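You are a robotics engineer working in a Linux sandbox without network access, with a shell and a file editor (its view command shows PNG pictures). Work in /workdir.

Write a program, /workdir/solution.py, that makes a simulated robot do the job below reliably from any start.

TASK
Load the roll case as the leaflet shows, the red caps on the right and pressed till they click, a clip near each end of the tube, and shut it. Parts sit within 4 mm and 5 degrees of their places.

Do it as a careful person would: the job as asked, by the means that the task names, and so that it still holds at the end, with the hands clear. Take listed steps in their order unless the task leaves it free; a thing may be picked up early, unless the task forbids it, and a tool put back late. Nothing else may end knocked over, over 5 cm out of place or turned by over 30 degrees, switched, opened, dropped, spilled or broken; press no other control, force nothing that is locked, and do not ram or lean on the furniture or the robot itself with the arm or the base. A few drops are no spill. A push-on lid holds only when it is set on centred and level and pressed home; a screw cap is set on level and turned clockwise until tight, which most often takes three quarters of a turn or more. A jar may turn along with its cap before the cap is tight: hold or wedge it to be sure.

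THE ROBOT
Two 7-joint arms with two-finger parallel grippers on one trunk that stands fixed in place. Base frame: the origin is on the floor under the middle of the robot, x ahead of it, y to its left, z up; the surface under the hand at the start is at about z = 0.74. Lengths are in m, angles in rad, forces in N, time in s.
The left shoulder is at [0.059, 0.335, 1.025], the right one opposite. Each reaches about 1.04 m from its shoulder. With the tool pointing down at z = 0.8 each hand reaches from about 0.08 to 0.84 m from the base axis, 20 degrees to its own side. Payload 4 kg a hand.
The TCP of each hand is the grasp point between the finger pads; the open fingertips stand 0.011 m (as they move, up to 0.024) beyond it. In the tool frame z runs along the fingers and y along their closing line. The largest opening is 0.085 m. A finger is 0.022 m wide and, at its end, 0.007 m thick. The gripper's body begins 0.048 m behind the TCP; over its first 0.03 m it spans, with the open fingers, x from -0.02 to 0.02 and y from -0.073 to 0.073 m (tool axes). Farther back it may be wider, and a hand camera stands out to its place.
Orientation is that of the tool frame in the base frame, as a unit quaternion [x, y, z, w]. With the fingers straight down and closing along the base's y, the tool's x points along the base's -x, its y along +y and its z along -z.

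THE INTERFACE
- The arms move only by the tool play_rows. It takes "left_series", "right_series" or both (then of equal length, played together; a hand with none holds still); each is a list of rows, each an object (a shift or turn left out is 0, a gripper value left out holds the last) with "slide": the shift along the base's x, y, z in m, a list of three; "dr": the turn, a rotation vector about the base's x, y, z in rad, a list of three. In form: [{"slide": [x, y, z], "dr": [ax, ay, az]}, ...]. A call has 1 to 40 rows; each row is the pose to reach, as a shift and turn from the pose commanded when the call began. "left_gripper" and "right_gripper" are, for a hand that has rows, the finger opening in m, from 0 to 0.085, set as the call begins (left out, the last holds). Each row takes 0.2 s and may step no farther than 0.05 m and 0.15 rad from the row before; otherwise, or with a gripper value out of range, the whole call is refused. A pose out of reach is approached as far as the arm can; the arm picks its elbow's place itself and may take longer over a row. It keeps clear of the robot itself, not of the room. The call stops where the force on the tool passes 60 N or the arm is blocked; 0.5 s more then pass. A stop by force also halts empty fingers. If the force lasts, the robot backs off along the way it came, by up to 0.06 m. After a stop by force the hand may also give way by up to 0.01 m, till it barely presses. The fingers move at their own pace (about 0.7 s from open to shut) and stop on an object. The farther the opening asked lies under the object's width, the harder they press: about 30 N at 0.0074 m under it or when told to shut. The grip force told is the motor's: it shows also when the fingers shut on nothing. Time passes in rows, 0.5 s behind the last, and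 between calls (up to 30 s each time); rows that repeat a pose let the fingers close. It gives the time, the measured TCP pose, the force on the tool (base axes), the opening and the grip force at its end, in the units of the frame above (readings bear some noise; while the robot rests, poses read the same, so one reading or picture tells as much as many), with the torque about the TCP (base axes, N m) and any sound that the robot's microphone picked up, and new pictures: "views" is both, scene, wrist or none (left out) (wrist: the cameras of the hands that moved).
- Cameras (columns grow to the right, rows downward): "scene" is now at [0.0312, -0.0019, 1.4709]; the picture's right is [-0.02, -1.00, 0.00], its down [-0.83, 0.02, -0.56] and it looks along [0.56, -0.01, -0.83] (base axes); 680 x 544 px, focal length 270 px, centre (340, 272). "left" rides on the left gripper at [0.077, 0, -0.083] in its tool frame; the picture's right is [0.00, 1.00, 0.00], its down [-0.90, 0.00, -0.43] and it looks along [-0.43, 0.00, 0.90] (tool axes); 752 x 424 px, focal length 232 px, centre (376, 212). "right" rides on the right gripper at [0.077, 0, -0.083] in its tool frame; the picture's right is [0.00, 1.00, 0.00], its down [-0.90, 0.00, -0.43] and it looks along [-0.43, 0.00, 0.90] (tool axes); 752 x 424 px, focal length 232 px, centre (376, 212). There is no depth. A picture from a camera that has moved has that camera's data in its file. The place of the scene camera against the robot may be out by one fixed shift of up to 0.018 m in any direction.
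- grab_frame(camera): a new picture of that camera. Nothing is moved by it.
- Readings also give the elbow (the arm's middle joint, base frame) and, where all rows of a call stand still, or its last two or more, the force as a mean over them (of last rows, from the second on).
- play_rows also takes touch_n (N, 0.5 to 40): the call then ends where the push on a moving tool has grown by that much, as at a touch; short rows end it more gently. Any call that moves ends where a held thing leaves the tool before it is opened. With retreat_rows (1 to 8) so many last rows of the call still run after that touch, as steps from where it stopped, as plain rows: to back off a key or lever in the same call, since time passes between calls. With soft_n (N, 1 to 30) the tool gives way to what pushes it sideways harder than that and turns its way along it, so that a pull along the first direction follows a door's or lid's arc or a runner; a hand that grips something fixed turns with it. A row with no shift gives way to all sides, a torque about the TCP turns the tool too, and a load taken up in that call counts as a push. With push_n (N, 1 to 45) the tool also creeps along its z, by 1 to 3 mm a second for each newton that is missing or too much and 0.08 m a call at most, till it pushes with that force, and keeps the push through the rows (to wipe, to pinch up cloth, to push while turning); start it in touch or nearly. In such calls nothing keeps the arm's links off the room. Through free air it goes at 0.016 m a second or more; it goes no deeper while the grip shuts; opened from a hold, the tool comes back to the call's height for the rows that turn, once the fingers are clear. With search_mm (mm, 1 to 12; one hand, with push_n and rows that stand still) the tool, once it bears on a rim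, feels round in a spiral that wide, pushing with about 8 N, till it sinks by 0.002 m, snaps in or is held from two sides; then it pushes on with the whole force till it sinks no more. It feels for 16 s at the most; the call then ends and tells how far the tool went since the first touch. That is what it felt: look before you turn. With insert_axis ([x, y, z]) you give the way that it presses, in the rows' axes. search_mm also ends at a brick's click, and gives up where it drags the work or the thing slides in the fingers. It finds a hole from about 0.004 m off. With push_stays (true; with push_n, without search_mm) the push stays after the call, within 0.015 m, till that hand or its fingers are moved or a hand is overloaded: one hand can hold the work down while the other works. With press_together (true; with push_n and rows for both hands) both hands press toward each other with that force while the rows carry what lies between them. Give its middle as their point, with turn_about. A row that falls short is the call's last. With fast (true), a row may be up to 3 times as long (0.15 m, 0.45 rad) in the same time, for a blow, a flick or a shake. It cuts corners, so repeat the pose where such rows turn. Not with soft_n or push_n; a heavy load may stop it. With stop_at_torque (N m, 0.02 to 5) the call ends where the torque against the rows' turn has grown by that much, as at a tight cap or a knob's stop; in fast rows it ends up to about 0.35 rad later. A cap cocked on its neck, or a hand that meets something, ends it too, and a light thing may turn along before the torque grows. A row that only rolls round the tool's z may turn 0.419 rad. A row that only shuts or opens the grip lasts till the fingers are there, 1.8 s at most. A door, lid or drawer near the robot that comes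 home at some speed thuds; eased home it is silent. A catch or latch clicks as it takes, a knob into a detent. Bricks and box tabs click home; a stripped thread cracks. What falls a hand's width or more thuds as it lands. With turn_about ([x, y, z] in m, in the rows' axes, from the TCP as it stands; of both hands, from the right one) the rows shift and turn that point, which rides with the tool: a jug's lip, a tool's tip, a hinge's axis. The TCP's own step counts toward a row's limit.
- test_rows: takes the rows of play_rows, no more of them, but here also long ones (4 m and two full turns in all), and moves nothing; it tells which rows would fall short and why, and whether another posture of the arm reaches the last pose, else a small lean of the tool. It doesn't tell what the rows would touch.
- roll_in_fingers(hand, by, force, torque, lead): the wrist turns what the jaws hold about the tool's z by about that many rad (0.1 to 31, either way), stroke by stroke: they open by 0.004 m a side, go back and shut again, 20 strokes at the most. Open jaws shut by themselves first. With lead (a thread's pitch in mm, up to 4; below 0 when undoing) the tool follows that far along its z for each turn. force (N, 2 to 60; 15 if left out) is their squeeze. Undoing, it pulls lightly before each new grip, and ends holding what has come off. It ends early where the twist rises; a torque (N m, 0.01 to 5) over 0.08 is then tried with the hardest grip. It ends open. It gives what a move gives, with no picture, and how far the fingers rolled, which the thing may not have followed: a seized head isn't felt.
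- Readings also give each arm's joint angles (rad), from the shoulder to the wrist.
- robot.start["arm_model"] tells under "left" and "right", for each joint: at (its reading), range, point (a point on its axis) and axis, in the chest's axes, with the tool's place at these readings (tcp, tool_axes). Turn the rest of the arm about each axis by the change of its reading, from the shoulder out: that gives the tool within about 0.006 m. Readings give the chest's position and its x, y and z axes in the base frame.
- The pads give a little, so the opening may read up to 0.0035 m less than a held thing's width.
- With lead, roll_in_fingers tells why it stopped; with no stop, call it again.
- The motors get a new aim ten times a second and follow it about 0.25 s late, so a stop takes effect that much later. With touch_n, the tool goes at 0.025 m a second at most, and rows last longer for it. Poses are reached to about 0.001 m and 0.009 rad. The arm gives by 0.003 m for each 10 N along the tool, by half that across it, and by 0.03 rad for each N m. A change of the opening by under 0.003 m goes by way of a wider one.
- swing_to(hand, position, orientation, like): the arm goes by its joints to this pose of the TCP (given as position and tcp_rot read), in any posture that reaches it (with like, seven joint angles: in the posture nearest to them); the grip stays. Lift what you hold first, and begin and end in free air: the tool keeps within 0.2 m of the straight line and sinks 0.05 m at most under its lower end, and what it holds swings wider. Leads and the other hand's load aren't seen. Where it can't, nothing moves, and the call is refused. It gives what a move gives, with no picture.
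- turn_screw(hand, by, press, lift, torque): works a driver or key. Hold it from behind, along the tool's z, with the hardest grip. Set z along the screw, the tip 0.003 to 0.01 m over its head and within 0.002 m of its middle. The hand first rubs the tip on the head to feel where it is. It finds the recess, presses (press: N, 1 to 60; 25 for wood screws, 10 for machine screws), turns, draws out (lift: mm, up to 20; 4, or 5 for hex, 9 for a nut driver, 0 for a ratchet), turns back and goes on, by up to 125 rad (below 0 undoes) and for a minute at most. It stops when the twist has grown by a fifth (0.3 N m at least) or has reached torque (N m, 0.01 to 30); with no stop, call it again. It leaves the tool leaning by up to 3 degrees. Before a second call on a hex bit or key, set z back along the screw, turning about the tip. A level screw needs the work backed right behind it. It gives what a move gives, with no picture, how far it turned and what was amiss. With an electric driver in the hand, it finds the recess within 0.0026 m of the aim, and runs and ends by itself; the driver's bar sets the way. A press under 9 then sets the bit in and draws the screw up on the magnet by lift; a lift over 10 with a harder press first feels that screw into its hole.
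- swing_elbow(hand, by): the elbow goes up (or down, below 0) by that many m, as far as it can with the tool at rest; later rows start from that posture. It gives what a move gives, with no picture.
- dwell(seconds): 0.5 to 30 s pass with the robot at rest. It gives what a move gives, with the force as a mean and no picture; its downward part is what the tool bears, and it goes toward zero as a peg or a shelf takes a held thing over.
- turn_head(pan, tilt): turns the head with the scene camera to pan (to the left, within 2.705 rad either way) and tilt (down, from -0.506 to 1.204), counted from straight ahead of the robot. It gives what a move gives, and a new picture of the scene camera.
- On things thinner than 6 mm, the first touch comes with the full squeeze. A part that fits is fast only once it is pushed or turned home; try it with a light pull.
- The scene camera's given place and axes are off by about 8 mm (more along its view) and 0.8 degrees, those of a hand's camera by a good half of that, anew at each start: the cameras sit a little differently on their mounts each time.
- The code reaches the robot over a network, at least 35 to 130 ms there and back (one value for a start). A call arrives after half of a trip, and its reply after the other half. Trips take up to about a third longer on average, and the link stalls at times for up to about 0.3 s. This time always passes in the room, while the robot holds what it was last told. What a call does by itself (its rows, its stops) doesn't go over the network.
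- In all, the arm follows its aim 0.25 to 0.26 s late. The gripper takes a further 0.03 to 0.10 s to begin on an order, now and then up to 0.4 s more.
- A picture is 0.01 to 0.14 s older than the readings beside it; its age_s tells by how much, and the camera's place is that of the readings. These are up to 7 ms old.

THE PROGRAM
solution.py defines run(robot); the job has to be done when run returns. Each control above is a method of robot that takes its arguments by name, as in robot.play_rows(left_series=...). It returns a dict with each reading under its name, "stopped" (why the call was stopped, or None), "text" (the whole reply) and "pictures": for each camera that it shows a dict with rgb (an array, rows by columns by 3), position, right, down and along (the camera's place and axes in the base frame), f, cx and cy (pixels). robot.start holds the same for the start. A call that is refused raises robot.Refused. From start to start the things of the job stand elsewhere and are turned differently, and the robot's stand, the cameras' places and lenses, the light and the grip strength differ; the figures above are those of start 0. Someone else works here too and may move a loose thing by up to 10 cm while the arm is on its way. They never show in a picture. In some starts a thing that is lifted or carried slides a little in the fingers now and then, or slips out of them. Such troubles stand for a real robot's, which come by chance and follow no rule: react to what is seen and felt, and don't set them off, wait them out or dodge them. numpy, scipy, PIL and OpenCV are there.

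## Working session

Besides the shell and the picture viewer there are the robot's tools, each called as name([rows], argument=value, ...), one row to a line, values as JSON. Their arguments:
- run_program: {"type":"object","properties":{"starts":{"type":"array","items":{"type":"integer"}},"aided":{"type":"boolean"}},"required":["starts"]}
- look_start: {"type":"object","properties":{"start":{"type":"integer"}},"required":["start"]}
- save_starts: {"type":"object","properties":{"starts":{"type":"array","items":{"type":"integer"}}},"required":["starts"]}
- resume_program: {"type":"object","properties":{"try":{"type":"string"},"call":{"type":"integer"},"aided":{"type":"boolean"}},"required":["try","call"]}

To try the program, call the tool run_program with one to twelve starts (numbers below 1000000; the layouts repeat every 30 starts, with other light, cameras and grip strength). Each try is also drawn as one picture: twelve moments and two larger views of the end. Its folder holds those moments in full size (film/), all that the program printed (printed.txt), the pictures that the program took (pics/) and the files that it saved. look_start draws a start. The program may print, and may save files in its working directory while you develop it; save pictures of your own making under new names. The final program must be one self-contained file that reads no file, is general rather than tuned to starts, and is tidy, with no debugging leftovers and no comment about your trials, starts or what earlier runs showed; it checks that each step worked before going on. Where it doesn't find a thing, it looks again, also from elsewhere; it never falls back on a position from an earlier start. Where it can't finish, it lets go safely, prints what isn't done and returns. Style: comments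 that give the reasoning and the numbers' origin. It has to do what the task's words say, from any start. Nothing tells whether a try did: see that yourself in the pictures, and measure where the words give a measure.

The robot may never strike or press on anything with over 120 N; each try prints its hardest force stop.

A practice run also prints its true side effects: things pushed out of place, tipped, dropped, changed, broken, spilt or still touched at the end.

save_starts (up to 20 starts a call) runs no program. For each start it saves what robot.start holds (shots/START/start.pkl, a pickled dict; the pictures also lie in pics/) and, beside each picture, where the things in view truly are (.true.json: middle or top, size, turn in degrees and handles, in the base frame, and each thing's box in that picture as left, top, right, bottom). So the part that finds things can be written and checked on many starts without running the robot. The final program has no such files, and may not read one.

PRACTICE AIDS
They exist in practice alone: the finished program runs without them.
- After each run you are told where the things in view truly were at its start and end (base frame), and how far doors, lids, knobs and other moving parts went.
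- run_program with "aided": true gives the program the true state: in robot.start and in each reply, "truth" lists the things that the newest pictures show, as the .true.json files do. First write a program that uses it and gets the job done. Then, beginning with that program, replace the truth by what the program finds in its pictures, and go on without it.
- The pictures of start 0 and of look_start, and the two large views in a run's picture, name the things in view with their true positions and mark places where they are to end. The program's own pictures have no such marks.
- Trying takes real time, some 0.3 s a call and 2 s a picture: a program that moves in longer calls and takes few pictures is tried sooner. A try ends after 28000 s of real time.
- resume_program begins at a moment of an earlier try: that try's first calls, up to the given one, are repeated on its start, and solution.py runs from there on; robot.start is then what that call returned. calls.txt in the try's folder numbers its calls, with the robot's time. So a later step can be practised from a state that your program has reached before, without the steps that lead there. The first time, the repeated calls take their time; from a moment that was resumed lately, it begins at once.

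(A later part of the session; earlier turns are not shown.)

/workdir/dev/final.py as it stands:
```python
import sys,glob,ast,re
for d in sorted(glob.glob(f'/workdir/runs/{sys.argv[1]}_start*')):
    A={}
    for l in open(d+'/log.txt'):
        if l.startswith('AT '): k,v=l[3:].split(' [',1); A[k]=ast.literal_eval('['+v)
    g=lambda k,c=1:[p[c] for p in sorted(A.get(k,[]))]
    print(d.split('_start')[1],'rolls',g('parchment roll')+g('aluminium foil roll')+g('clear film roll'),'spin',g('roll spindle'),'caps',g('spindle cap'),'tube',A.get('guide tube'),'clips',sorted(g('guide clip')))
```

run_program(starts=[90,64,69,70,71,72,73,75,76,77], aided=true)

```text
start 90: the program ran to its end; ended at 1471 s after 1145 calls; force stops 0; side effects: none; picture: runs/035_start90/film.png
truly, at the start (base frame, m): roll case middle [0.582, -0.036, 0.774], turned -88.0 degrees; clear film roll middle [0.57, 0.298, 0.762], turned -78.0 degrees; aluminium foil roll middle [0.585, 0.23, 0.762], turned -78.0 degrees; parchment roll middle [0.555, 0.367, 0.763], turned -78.0 degrees; roll spindle middle [0.559, -0.266, 0.764], turned -86.0 degrees; roll spindle middle [0.563, -0.314, 0.764], turned -86.0 degrees; roll spindle middle [0.567, -0.362, 0.764], turned -86.0 degrees; guide tube middle [0.571, -0.41, 0.764], turned -86.0 degrees; guide clip middle [0.405, 0.076, 0.759], turned -90.0 degrees; guide clip middle [0.405, 0.03, 0.759], turned -90.0 degrees; spindle cap middle [0.41, -0.009, 0.754], turned -163.0 degrees; spindle cap middle [0.421, -0.081, 0.754], turned 11.0 degrees; spindle cap middle [0.344, -0.142, 0.75], turned 175.0 degrees; spindle tray middle [0.565, -0.337, 0.752], turned -86.0 degrees; roll case lid middle [0.74, -0.03, 0.917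], turned to 112.0 degrees (shut 0.0, open 112.0); fittings tray middle [0.405, -0.02, 0.745], turned -90.0 degrees
truly, at the end (base frame, m): roll case middle [0.581, -0.036, 0.774], turned -88.0 degrees; clear film roll middle [0.545, -0.035, 0.777], turned 2.0 degrees; aluminium foil roll middle [0.603, -0.035, 0.776], turned 2.0 degrees; parchment roll middle [0.66, -0.031, 0.777], turned 2.0 degrees; roll spindle middle [0.66, -0.032, 0.784], turned -178.0 degrees; roll spindle middle [0.603, -0.034, 0.784], turned -178.0 degrees; roll spindle middle [0.544, -0.037, 0.784], turned -178.0 degrees; guide tube middle [0.492, -0.05, 0.784], turned -176.0 degrees; guide clip middle [0.496, -0.165, 0.808], turned 93.0 degrees; guide clip middle [0.489, 0.067, 0.759], turned 18.0 degrees; spindle cap middle [0.551, -0.21, 0.784], turned -178.0 degrees; spindle cap middle [0.61, -0.207, 0.784], turned 2.0 degrees; spindle cap middle [0.667, -0.205, 0.784], turned -178.0 degrees; red tea towel middle [0.458, -0.752, 0.758]
truly, parts that move: roll case lid turns from 0 (shut) to 112 (open) degrees: 112 at the start, 112 to 112 on the way, 112 at the end
the tube did not go down into its pockets
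the fingers missed the guide clip
the fingers missed the guide clip
the fingers missed the guide clip
the fingers met something above the guide clip
Not done: set the clips' places; centre the rolls; shut the lid

start 64: the program ran to its end; ended at 1484 s after 1182 calls; force stops 0; side effects: none; picture: runs/035_start64/film.png
truly, at the start (base frame, m): roll case middle [0.515, -0.098, 0.774], turned -93.0 degrees; clear film roll middle [0.445, 0.24, 0.762], turned -86.0 degrees; aluminium foil roll middle [0.45, 0.171, 0.762], turned -86.0 degrees; parchment roll middle [0.44, 0.31, 0.763], turned -86.0 degrees; roll spindle middle [0.45, -0.318, 0.764], turned -90.0 degrees; roll spindle middle [0.45, -0.366, 0.764], turned -90.0 degrees; roll spindle middle [0.45, -0.414, 0.764], turned -90.0 degrees; guide tube middle [0.45, -0.462, 0.764], turned -90.0 degrees; guide clip middle [0.267, 0.09, 0.755], turned -179.0 degrees; guide clip middle [0.323, -0.041, 0.759], turned 108.0 degrees; spindle cap middle [0.321, -0.085, 0.754], turned 128.0 degrees; spindle cap middle [0.29, -0.156, 0.754], turned 18.0 degrees; spindle cap middle [0.29, -0.232, 0.75], turned 79.0 degrees; roll case lid middle [0.673, -0.105, 0.917], turned to 112.0 degrees (shut 0.0, open 112.0); roll tray middle [0.445, 0.24, 0.745], turned -86.0 degrees; spindle tray middle [0.45, -0.39, 0.752], turned -90.0 degrees
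truly, at the end (base frame, m): roll case middle [0.515, -0.098, 0.774], turned -93.0 degrees; clear film roll middle [0.478, -0.096, 0.777], turned -3.0 degrees; aluminium foil roll middle [0.536, -0.098, 0.776], turned -3.0 degrees; parchment roll middle [0.592, -0.101, 0.777], turned -3.0 degrees; roll spindle middle [0.593, -0.101, 0.784], turned 177.0 degrees; roll spindle middle [0.536, -0.098, 0.784], turned 177.0 degrees; roll spindle middle [0.477, -0.095, 0.784], turned 177.0 degrees; guide tube middle [0.425, -0.094, 0.792], turned 177.0 degrees; guide clip middle [0.42, -0.208, 0.791], turned -3.0 degrees; guide clip middle [0.43, 0.019, 0.791], turned 177.0 degrees; spindle cap middle [0.469, -0.268, 0.784], turned -3.0 degrees; spindle cap middle [0.528, -0.271, 0.784], turned -3.0 degrees; spindle cap middle [0.585, -0.273, 0.784], turned -3.0 degrees; red tea towel middle [0.358, -0.802, 0.758]; spindle tray middle [0.45, -0.39, 0.752], turned -90.0 degrees; blue dish cloth middle [0.59, -0.797, 0.759]
truly, parts that move: roll case lid turns from 0 (shut) to 112 (open) degrees: 112 at the start, -0 to 112 on the way, -0 at the end

start 69: the program ran to its end; ended at 1453 s after 1149 calls; force stops 0; side effects: none; picture: runs/035_start69/film.png
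truly, at the start (base frame, m): roll case middle [0.499, -0.028, 0.774], turned -86.0 degrees; clear film roll middle [0.45, 0.3, 0.762], turned -90.0 degrees; aluminium foil roll middle [0.45, 0.23, 0.762], turned -90.0 degrees; parchment roll middle [0.45, 0.37, 0.763], turned -90.0 degrees; roll spindle middle [0.462, -0.261, 0.764], turned -91.0 degrees; roll spindle middle [0.46, -0.309, 0.764], turned -91.0 degrees; roll spindle middle [0.459, -0.357, 0.764], turned -91.0 degrees; guide tube middle [0.458, -0.405, 0.764], turned -91.0 degrees; guide clip middle [0.265, 0.124, 0.755], turned -17.0 degrees; guide clip middle [0.302, -0.007, 0.759], turned -87.0 degrees; spindle cap middle [0.305, -0.057, 0.754], turned 93.0 degrees; spindle cap middle [0.307, -0.105, 0.754], turned 93.0 degrees; spindle cap middle [0.31, -0.153, 0.754], turned 93.0 degrees; roll case lid middle [0.657, -0.016, 0.917], turned to 112.0 degrees (shut 0.0, open 112.0); spindle tray middle [0.46, -0.332, 0.752], turned -91.0 degrees; roll tray middle [0.45, 0.3, 0.745], turned -90.0 degrees
truly, at the end (base frame, m): roll case middle [0.499, -0.028, 0.774], turned -86.0 degrees; clear film roll middle [0.462, -0.03, 0.777], turned 4.0 degrees; aluminium foil roll middle [0.52, -0.027, 0.777], turned 5.0 degrees; parchment roll middle [0.579, -0.022, 0.777], turned 5.0 degrees; roll spindle middle [0.578, -0.021, 0.784], turned -176.0 degrees; roll spindle middle [0.52, -0.026, 0.784], turned -175.0 degrees; roll spindle middle [0.462, -0.03, 0.784], turned -176.0 degrees; guide tube middle [0.41, -0.034, 0.792], turned -176.0 degrees; guide clip middle [0.419, -0.147, 0.791], turned -176.0 degrees; guide clip middle [0.401, 0.077, 0.791], turned 4.0 degrees; spindle cap middle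 [0.476, -0.203, 0.784], turned 4.0 degrees; spindle cap middle [0.534, -0.198, 0.784], turned -175.0 degrees; spindle cap middle [0.591, -0.194, 0.784], turned -176.0 degrees; red tea towel middle [0.358, -0.752, 0.758]; blue dish cloth middle [0.59, -0.747, 0.759]; spindle tray middle [0.46, -0.333, 0.752], turned -91.0 degrees
truly, parts that move: roll case lid turns from 0 (shut) to 112 (open) degrees: 112 at the start, -0 to 112 on the way, -0 at the end

start 70: the program ran to its end; ended at 1843 s after 1516 calls; force stops 0; side effects: none; picture: runs/035_start70/film.png
truly, at the start (base frame, m): roll case middle [0.46, 0.016, 0.774], turned -80.0 degrees; clear film roll middle [0.376, 0.346, 0.762], turned -95.0 degrees; aluminium foil roll middle [0.37, 0.276, 0.762], turned -95.0 degrees; parchment roll middle [0.382, 0.416, 0.763], turned -95.0 degrees; roll spindle middle [0.4, -0.218, 0.764], turned -90.0 degrees; roll spindle middle [0.4, -0.266, 0.764], turned -90.0 degrees; roll spindle middle [0.4, -0.314, 0.764], turned -90.0 degrees; guide tube middle [0.4, -0.362, 0.764], turned -90.0 degrees; guide clip middle [0.263, 0.136, 0.759], turned -94.0 degrees; guide clip middle [0.259, 0.09, 0.759], turned -94.0 degrees; spindle cap middle [0.256, 0.04, 0.754], turned 86.0 degrees; spindle cap middle [0.273, -0.026, 0.754], turned 104.0 degrees; spindle cap middle [0.278, -0.146, 0.75], turned -163.0 degrees; roll case lid middle [0.616, 0.044, 0.917], turned to 112.0 degrees (shut 0.0, open 112.0); roll tray middle [0.376, 0.346, 0.745], turned -95.0 degrees; spindle tray middle [0.4, -0.29, 0.752], turned -90.0 degrees
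truly, at the end (base frame, m): roll case middle [0.458, 0.013, 0.774], turned -81.0 degrees; clear film roll middle [0.421, 0.009, 0.777], turned 9.0 degrees; aluminium foil roll middle [0.479, 0.019, 0.777], turned 9.0 degrees; parchment roll middle [0.536, 0.029, 0.776], turned 9.0 degrees; roll spindle middle [0.536, 0.027, 0.784], turned -171.0 degrees; roll spindle middle [0.478, 0.018, 0.784], turned -171.0 degrees; roll spindle middle [0.421, 0.008, 0.784], turned -171.0 degrees; guide tube middle [0.374, -0.365, 0.767], turned -92.0 degrees; guide clip middle [0.453, 0.011, 0.756], turned -174.0 degrees; guide clip middle [0.483, -0.37, 0.77], turned -93.0 degrees; spindle cap middle [0.45, -0.163, 0.784], turned -171.0 degrees; spindle cap middle [0.507, -0.153, 0.784], turned -171.0 degrees; spindle cap middle [0.564, -0.144, 0.784], turned -171.0 degrees; red tea towel middle [0.308, -0.702, 0.758]; blue dish cloth middle [0.54, -0.697, 0.759]; roll tray middle [0.376, 0.346, 0.745], turned -95.0 degrees
truly, parts that move: roll case lid turns from 0 (shut) to 112 (open) degrees: 112 at the start, 112 to 112 on the way, 112 at the end
the clip is not on the tube
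no guide clip is in sight
no guide clip is in sight
no guide clip is in sight
no guide clip is in sight
no guide clip is in sight
no guide tube is in sight
no guide tube is in sight
no guide tube is in sight
Not done: put the clips on the tube and lay it in; set the clips' places; centre the rolls; shut the lid

start 71: the program ran to its end; ended at 1540 s after 1251 calls; force stops 0; side effects: none; picture: runs/035_start71/film.png
truly, at the start (base frame, m): roll case middle [0.56, 0.047, 0.774], turned -94.0 degrees; clear film roll middle [0.488, 0.353, 0.762], turned -91.0 degrees; aluminium foil roll middle [0.487, 0.283, 0.762], turned -91.0 degrees; parchment roll middle [0.49, 0.423, 0.763], turned -91.0 degrees; roll spindle middle [0.51, -0.222, 0.764], turned -82.0 degrees; roll spindle middle [0.517, -0.269, 0.764], turned -82.0 degrees; roll spindle middle [0.523, -0.317, 0.764], turned -82.0 degrees; guide tube middle [0.53, -0.364, 0.764], turned -82.0 degrees; guide clip middle [0.364, 0.194, 0.755], turned 33.0 degrees; guide clip middle [0.361, 0.071, 0.759], turned -90.0 degrees; spindle cap middle [0.361, 0.021, 0.754], turned 90.0 degrees; spindle cap middle [0.3, -0.021, 0.75], turned -76.0 degrees; spindle cap middle [0.286, -0.119, 0.75], turned -27.0 degrees; spindle tray middle [0.52, -0.292, 0.752], turned -82.0 degrees; roll case lid middle [0.718, 0.035, 0.917], turned to 112.0 degrees (shut 0.0, open 112.0); fittings tray middle [0.361, 0.021, 0.745], turned -90.0 degrees
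truly, at the end (base frame, m): roll case middle [0.56, 0.047, 0.774], turned -94.0 degrees; clear film roll middle [0.522, 0.05, 0.776], turned -4.0 degrees; aluminium foil roll middle [0.581, 0.047, 0.777], turned -4.0 degrees; parchment roll middle [0.638, 0.043, 0.777], turned -4.0 degrees; roll spindle middle [0.639, 0.042, 0.784], turned 176.0 degrees; roll spindle middle [0.581, 0.046, 0.784], turned 176.0 degrees; roll spindle middle [0.523, 0.05, 0.784], turned 176.0 degrees; guide tube middle [0.471, 0.053, 0.792], turned 176.0 degrees; guide clip middle [0.464, -0.061, 0.791], turned 176.0 degrees; guide clip middle [0.478, 0.166, 0.791], turned -4.0 degrees; spindle cap middle [0.511, -0.123, 0.784], turned -4.0 degrees; spindle cap middle [0.569, -0.127, 0.784], turned 176.0 degrees; spindle cap middle [0.628, -0.13, 0.784], turned -4.0 degrees; red tea towel middle [0.408, -0.702, 0.758]; blue dish cloth middle [0.64, -0.697, 0.759]; roll tray middle [0.488, 0.353, 0.745], turned -91.0 degrees
truly, parts that move: roll case lid turns from 0 (shut) to 112 (open) degrees: 112 at the start, -0 to 112 on the way, -0 at the end
the cap did not click

start 72: the program ran to its end; ended at 1355 s after 1104 calls; force stops 0; side effects: none; picture: runs/035_start72/film.png
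truly, at the start (base frame, m): roll case middle [0.599, 0.001, 0.774], turned -91.0 degrees; clear film roll middle [0.55, 0.3, 0.762], turned -90.0 degrees; aluminium foil roll middle [0.55, 0.23, 0.762], turned -90.0 degrees; parchment roll middle [0.55, 0.37, 0.763], turned -90.0 degrees; roll spindle middle [0.551, -0.246, 0.764], turned -85.0 degrees; roll spindle middle [0.555, -0.294, 0.764], turned -85.0 degrees; roll spindle middle [0.559, -0.341, 0.764], turned -85.0 degrees; guide tube middle [0.564, -0.389, 0.764], turned -85.0 degrees; guide clip middle [0.394, 0.156, 0.755], turned 45.0 degrees; guide clip middle [0.4, 0.077, 0.759], turned -36.0 degrees; spindle cap middle [0.418, -0.031, 0.754], turned 88.0 degrees; spindle cap middle [0.416, -0.079, 0.754], turned 88.0 degrees; spindle cap middle [0.343, -0.122, 0.75], turned 27.0 degrees; spindle tray middle [0.557, -0.317, 0.752], turned -85.0 degrees; fittings tray middle [0.418, -0.031, 0.745], turned -92.0 degrees; roll case lid middle [0.757, -0.002, 0.917], turned to 112.0 degrees (shut 0.0, open 112.0)
truly, at the end (base frame, m): roll case middle [0.599, 0.001, 0.774], turned -91.0 degrees; clear film roll middle [0.562, 0.004, 0.777], turned -1.0 degrees; aluminium foil roll middle [0.619, 0.001, 0.777], turned -1.0 degrees; parchment roll middle [0.677, 0.001, 0.776], turned -1.0 degrees; roll spindle middle [0.677, 0.0, 0.784], turned 179.0 degrees; roll spindle middle [0.62, 0.002, 0.784], turned 179.0 degrees; roll spindle middle [0.562, 0.003, 0.784], turned 179.0 degrees; guide tube middle [0.509, 0.004, 0.792], turned 179.0 degrees; guide clip middle [0.507, -0.111, 0.791], turned 179.0 degrees; guide clip middle [0.512, 0.115, 0.791], turned -1.0 degrees; spindle cap middle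 [0.559, -0.17, 0.784], turned -1.0 degrees; spindle cap middle [0.616, -0.171, 0.784], turned -1.0 degrees; spindle cap middle [0.674, -0.173, 0.784], turned 179.0 degrees; red tea towel middle [0.458, -0.752, 0.758]; blue dish cloth middle [0.69, -0.748, 0.759]
truly, parts that move: roll case lid turns from 0 (shut) to 112 (open) degrees: 112 at the start, -0 to 112 on the way, -0 at the end

start 73: the program ran to its end; ended at 1352 s after 1115 calls; force stops 0; side effects: none; picture: runs/035_start73/film.png
truly, at the start (base frame, m): roll case middle [0.501, 0.022, 0.774], turned -91.0 degrees; clear film roll middle [0.427, 0.355, 0.762], turned -83.0 degrees; aluminium foil roll middle [0.436, 0.285, 0.762], turned -83.0 degrees; parchment roll middle [0.418, 0.424, 0.763], turned -83.0 degrees; roll spindle middle [0.47, -0.202, 0.764], turned -90.0 degrees; roll spindle middle [0.471, -0.25, 0.764], turned -90.0 degrees; roll spindle middle [0.471, -0.298, 0.764], turned -90.0 degrees; guide tube middle [0.471, -0.346, 0.764], turned -90.0 degrees; guide clip middle [0.256, 0.162, 0.755], turned -149.0 degrees; guide clip middle [0.311, 0.106, 0.759], turned -86.0 degrees; spindle cap middle [0.243, 0.049, 0.75], turned -145.0 degrees; spindle cap middle [0.318, 0.008, 0.754], turned 94.0 degrees; spindle cap middle [0.246, -0.142, 0.75], turned -21.0 degrees; roll tray middle [0.427, 0.355, 0.745], turned -83.0 degrees; roll case lid middle [0.66, 0.019, 0.917], turned to 112.0 degrees (shut 0.0, open 112.0); spindle tray middle [0.471, -0.273, 0.752], turned -90.0 degrees
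truly, at the end (base frame, m): roll case middle [0.501, 0.022, 0.774], turned -91.0 degrees; clear film roll middle [0.465, 0.023, 0.777], turned -1.0 degrees; aluminium foil roll middle [0.523, 0.023, 0.777], turned -1.0 degrees; parchment roll middle [0.58, 0.022, 0.777], turned -1.0 degrees; roll spindle middle [0.581, 0.022, 0.784], turned 179.0 degrees; roll spindle middle [0.523, 0.023, 0.784], turned 179.0 degrees; roll spindle middle [0.465, 0.024, 0.784], turned 179.0 degrees; guide tube middle [0.412, 0.024, 0.792], turned 179.0 degrees; guide clip middle [0.41, -0.089, 0.791], turned -1.0 degrees; guide clip middle [0.415, 0.137, 0.791], turned -1.0 degrees; spindle cap middle [0.462, -0.149, 0.784], turned 179.0 degrees; spindle cap middle [0.52, -0.15, 0.784], turned -1.0 degrees; spindle cap middle [0.578, -0.151, 0.784], turned -1.0 degrees; red tea towel middle [0.358, -0.702, 0.758]; blue dish cloth middle [0.59, -0.698, 0.759]; roll tray middle [0.427, 0.355, 0.745], turned -83.0 degrees
truly, parts that move: roll case lid turns from 0 (shut) to 112 (open) degrees: 112 at the start, -0 to 112 on the way, -0 at the end

start 75: the program ran to its end; ended at 2186 s after 1723 calls; force stops 0; side effects: none; picture: runs/035_start75/film.png
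truly, at the start (base frame, m): roll case middle [0.567, 0.083, 0.774], turned -81.0 degrees; clear film roll middle [0.475, 0.389, 0.762], turned -91.0 degrees; aluminium foil roll middle [0.474, 0.319, 0.762], turned -91.0 degrees; parchment roll middle [0.475, 0.459, 0.763], turned -91.0 degrees; roll spindle middle [0.5, -0.169, 0.764], turned -90.0 degrees; roll spindle middle [0.5, -0.217, 0.764], turned -90.0 degrees; roll spindle middle [0.5, -0.265, 0.764], turned -90.0 degrees; guide tube middle [0.5, -0.313, 0.764], turned -90.0 degrees; guide clip middle [0.34, 0.186, 0.759], turned 13.0 degrees; guide clip middle [0.364, 0.122, 0.759], turned -86.0 degrees; spindle cap middle [0.298, 0.041, 0.75], turned 66.0 degrees; spindle cap middle [0.353, -0.026, 0.754], turned -180.0 degrees; spindle cap middle [0.365, -0.098, 0.75], turned 116.0 degrees; roll tray middle [0.475, 0.389, 0.745], turned -91.0 degrees; roll case lid middle [0.723, 0.11, 0.917], turned to 112.0 degrees (shut 0.0, open 112.0); spindle tray middle [0.5, -0.24, 0.752], turned -90.0 degrees
truly, at the end (base frame, m): roll case middle [0.568, 0.078, 0.774], turned -80.0 degrees; clear film roll middle [0.532, 0.075, 0.777], turned -170.0 degrees; aluminium foil roll middle [0.59, 0.083, 0.777], turned 9.0 degrees; parchment roll middle [0.647, 0.092, 0.776], turned 10.0 degrees; roll spindle middle [0.646, 0.093, 0.784], turned -170.0 degrees; roll spindle middle [0.589, 0.082, 0.784], turned -171.0 degrees; roll spindle middle [0.531, 0.073, 0.784], turned -170.0 degrees; guide tube middle [0.498, -0.314, 0.772], turned -89.0 degrees; guide clip middle [0.61, -0.313, 0.772], turned -89.0 degrees; guide clip middle [0.375, -0.316, 0.772], turned 91.0 degrees; spindle cap middle [0.56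, -0.098, 0.784], turned 10.0 degrees; spindle cap middle [0.617, -0.089, 0.784], turned -171.0 degrees; spindle cap middle [0.675, -0.078, 0.784], turned -170.0 degrees; red tea towel middle [0.408, -0.652, 0.758]; blue dish cloth middle [0.64, -0.648, 0.759]; roll tray middle [0.475, 0.389, 0.745], turned -91.0 degrees
truly, parts that move: roll case lid turns from 0 (shut) to 112 (open) degrees: 112 at the start, 112 to 112 on the way, 112 at the end
the spindle did not slide through the roll
the spindle did not slide through the roll
the tube did not go down into its pockets
no guide tube is in sight
no guide tube is in sight
no guide tube is in sight
Not done: put the clips on the tube and lay it in; set the clips' places; centre the rolls; shut the lid

start 76: the program ran to its end; ended at 1234 s after 983 calls; force stops 0; side effects: none; picture: runs/035_start76/film.png
truly, at the start (base frame, m): roll case middle [0.603, 0.052, 0.774], turned -91.0 degrees; clear film roll middle [0.546, 0.381, 0.762], turned -84.0 degrees; aluminium foil roll middle [0.554, 0.312, 0.762], turned -84.0 degrees; parchment roll middle [0.539, 0.451, 0.763], turned -84.0 degrees; roll spindle middle [0.55, -0.168, 0.764], turned -90.0 degrees; roll spindle middle [0.55, -0.216, 0.764], turned -90.0 degrees; roll spindle middle [0.55, -0.264, 0.764], turned -90.0 degrees; guide tube middle [0.55, -0.312, 0.764], turned -90.0 degrees; guide clip middle [0.404, 0.166, 0.759], turned -91.0 degrees; guide clip middle [0.403, 0.12, 0.759], turned -91.0 degrees; spindle cap middle [0.403, 0.07, 0.754], turned 89.0 degrees; spindle cap middle [0.422, 0.02, 0.754], turned 81.0 degrees; spindle cap middle [0.382, -0.102, 0.75], turned -176.0 degrees; roll tray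 middle [0.546, 0.381, 0.745], turned -84.0 degrees; fittings tray middle [0.403, 0.07, 0.745], turned -91.0 degrees; roll case lid middle [0.762, 0.048, 0.917], turned to 112.0 degrees (shut 0.0, open 112.0)
truly, at the end (base frame, m): roll case middle [0.603, 0.052, 0.774], turned -91.0 degrees; clear film roll middle [0.567, 0.053, 0.776], turned -1.0 degrees; aluminium foil roll middle [0.624, 0.052, 0.777], turned -1.0 degrees; parchment roll middle [0.683, 0.051, 0.777], turned -2.0 degrees; roll spindle middle [0.682, 0.051, 0.784], turned 179.0 degrees; roll spindle middle [0.625, 0.052, 0.784], turned 179.0 degrees; roll spindle middle [0.566, 0.053, 0.784], turned 179.0 degrees; guide tube middle [0.514, 0.053, 0.792], turned 179.0 degrees; guide clip middle [0.512, -0.059, 0.791], turned 179.0 degrees; guide clip middle [0.516, 0.166, 0.791], turned -1.0 degrees; spindle cap middle [0.563, -0.12, 0.784], turned -1.0 degrees; spindle cap middle [0.621, -0.121, 0.784], turned -1.0 degrees; spindle cap middle [0.678, -0.122, 0.784], turned 179.0 degrees; red tea towel middle [0.458, -0.652, 0.758]; roll tray middle [0.546, 0.381, 0.745], turned -84.0 degrees; blue dish cloth middle [0.69, -0.647, 0.759]
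truly, parts that move: roll case lid turns from 0 (shut) to 112 (open) degrees: 112 at the start, -0 to 112 on the way, -0 at the end

start 77: the program ran to its end; ended at 1270 s after 1000 calls; force stops 0; side effects: none; picture: runs/035_start77/film.png
truly, at the start (base frame, m): roll case middle [0.563, 0.007, 0.774], turned -88.0 degrees; clear film roll middle [0.553, 0.302, 0.762], turned -89.0 degrees; aluminium foil roll middle [0.554, 0.232, 0.762], turned -89.0 degrees; parchment roll middle [0.553, 0.372, 0.763], turned -89.0 degrees; roll spindle middle [0.523, -0.266, 0.764], turned -87.0 degrees; roll spindle middle [0.526, -0.313, 0.764], turned -87.0 degrees; roll spindle middle [0.528, -0.361, 0.764], turned -87.0 degrees; guide tube middle [0.531, -0.409, 0.764], turned -87.0 degrees; guide clip middle [0.3, 0.176, 0.755], turned -30.0 degrees; guide clip middle [0.287, 0.071, 0.755], turned 163.0 degrees; spindle cap middle [0.36, -0.015, 0.754], turned 88.0 degrees; spindle cap middle [0.358, -0.062, 0.754], turned 88.0 degrees; spindle cap middle [0.362, -0.128, 0.754], turned -151.0 degrees; roll case lid middle [0.721, 0.012, 0.917], turned to 112.0 degrees (shut 0.0, open 112.0); spindle tray middle [0.527, -0.337, 0.752], turned -87.0 degrees; fittings tray middle [0.36, -0.015, 0.745], turned -92.0 degrees
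truly, at the end (base frame, m): roll case middle [0.563, 0.007, 0.774], turned -88.0 degrees; clear film roll middle [0.526, 0.008, 0.776], turned 2.0 degrees; aluminium foil roll middle [0.583, 0.009, 0.777], turned 2.0 degrees; parchment roll middle [0.643, 0.01, 0.777], turned 1.0 degrees; roll spindle middle [0.642, 0.01, 0.784], turned -179.0 degrees; roll spindle middle [0.584, 0.009, 0.784], turned -178.0 degrees; roll spindle middle [0.526, 0.007, 0.784], turned -178.0 degrees; guide tube middle [0.473, 0.006, 0.792], turned -178.0 degrees; guide clip middle [0.477, -0.108, 0.791], turned -178.0 degrees; guide clip middle [0.47, 0.119, 0.791], turned -178.0 degrees; spindle cap middle [0.531, -0.166, 0.784], turned 2.0 degrees; spindle cap middle [0.589, -0.164, 0.784], turned 2.0 degrees; spindle cap middle [0.646, -0.163, 0.784], turned -179.0 degrees; red tea towel middle [0.408, -0.752, 0.758]; blue dish cloth middle [0.64, -0.748, 0.759]; spindle tray middle [0.527, -0.336, 0.752], turned -87.0 degrees
truly, parts that move: roll case lid turns from 0 (shut) to 112 (open) degrees: 112 at the start, 112 to 112 on the way, 112 at the end
a clip is not seen on the tube
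a clip is not seen on the tube
a clip is not seen on the tube
a clip is not seen on the tube
Not done: set the clips' places; centre the rolls; shut the lid
```

```bash
cd /workdir; python dev/final.py 035
```

```text
64 rolls [0.8, 1.2, 0.4] spin [1.4, 1.2, 0.9] caps [-171.8, -172.0, -171.3] tube [[-89.1, -0.1, 52.0]] clips [-114.2, 113.0]
69 rolls [0.4, -0.2, 1.3] spin [1.3, 0.8, 1.4] caps [-172.3, -171.7, -172.1] tube [[-89.0, 1.2, 52.0]] clips [-112.2, 112.6]
70 rolls [4.2, 3.5, 3.0] spin [2.0, 2.7, 2.2] caps [-171.5, -170.7, -171.0] tube [[-142.3, -358.6, 27.0]] clips [-381.1, -0.2]
71 rolls [1.8, 1.7, 0.4] spin [0.5, 0.7, 0.9] caps [-172.9, -172.7, -171.4] tube [[-88.5, -0.3, 52.0]] clips [-114.5, 112.9]
72 rolls [1.0, -0.3, 1.4] spin [0.4, 0.7, -0.0] caps [-172.6, -172.3, -173.0] tube [[-89.7, 0.2, 52.0]] clips [-114.8, 111.2]
73 rolls [1.7, 1.5, 0.4] spin [1.4, 1.5, 1.7] caps [-171.7, -171.5, -171.3] tube [[-90.0, 0.3, 52.0]] clips [-112.7, 113.3]
75 rolls [0.8, 1.4, 3.2] spin [1.4, 0.6, 2.0] caps [-172.1, -172.7, -171.4] tube [[-134.0, -374.8, 32.0]] clips [-392.4, -356.3]
76 rolls [1.8, 1.2, 0.7] spin [0.7, 1.3, 1.8] caps [-172.3, -171.8, -171.3] tube [[-89.3, -0.7, 52.0]] clips [-112.7, 112.3]
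77 rolls [0.3, 0.9, 1.4] spin [0.4, 0.8, 0.3] caps [-172.7, -172.2, -172.8] tube [[-90.2, 0.8, 52.0]] clips [-113.3, 113.9]
90 rolls [2.6, 0.7, 2.9] spin [0.9, 1.7, 1.6] caps [-172.2, -171.4, -171.5] tube [[-90.1, -10.1, 44.0]] clips [-125.2, 106.9]
```

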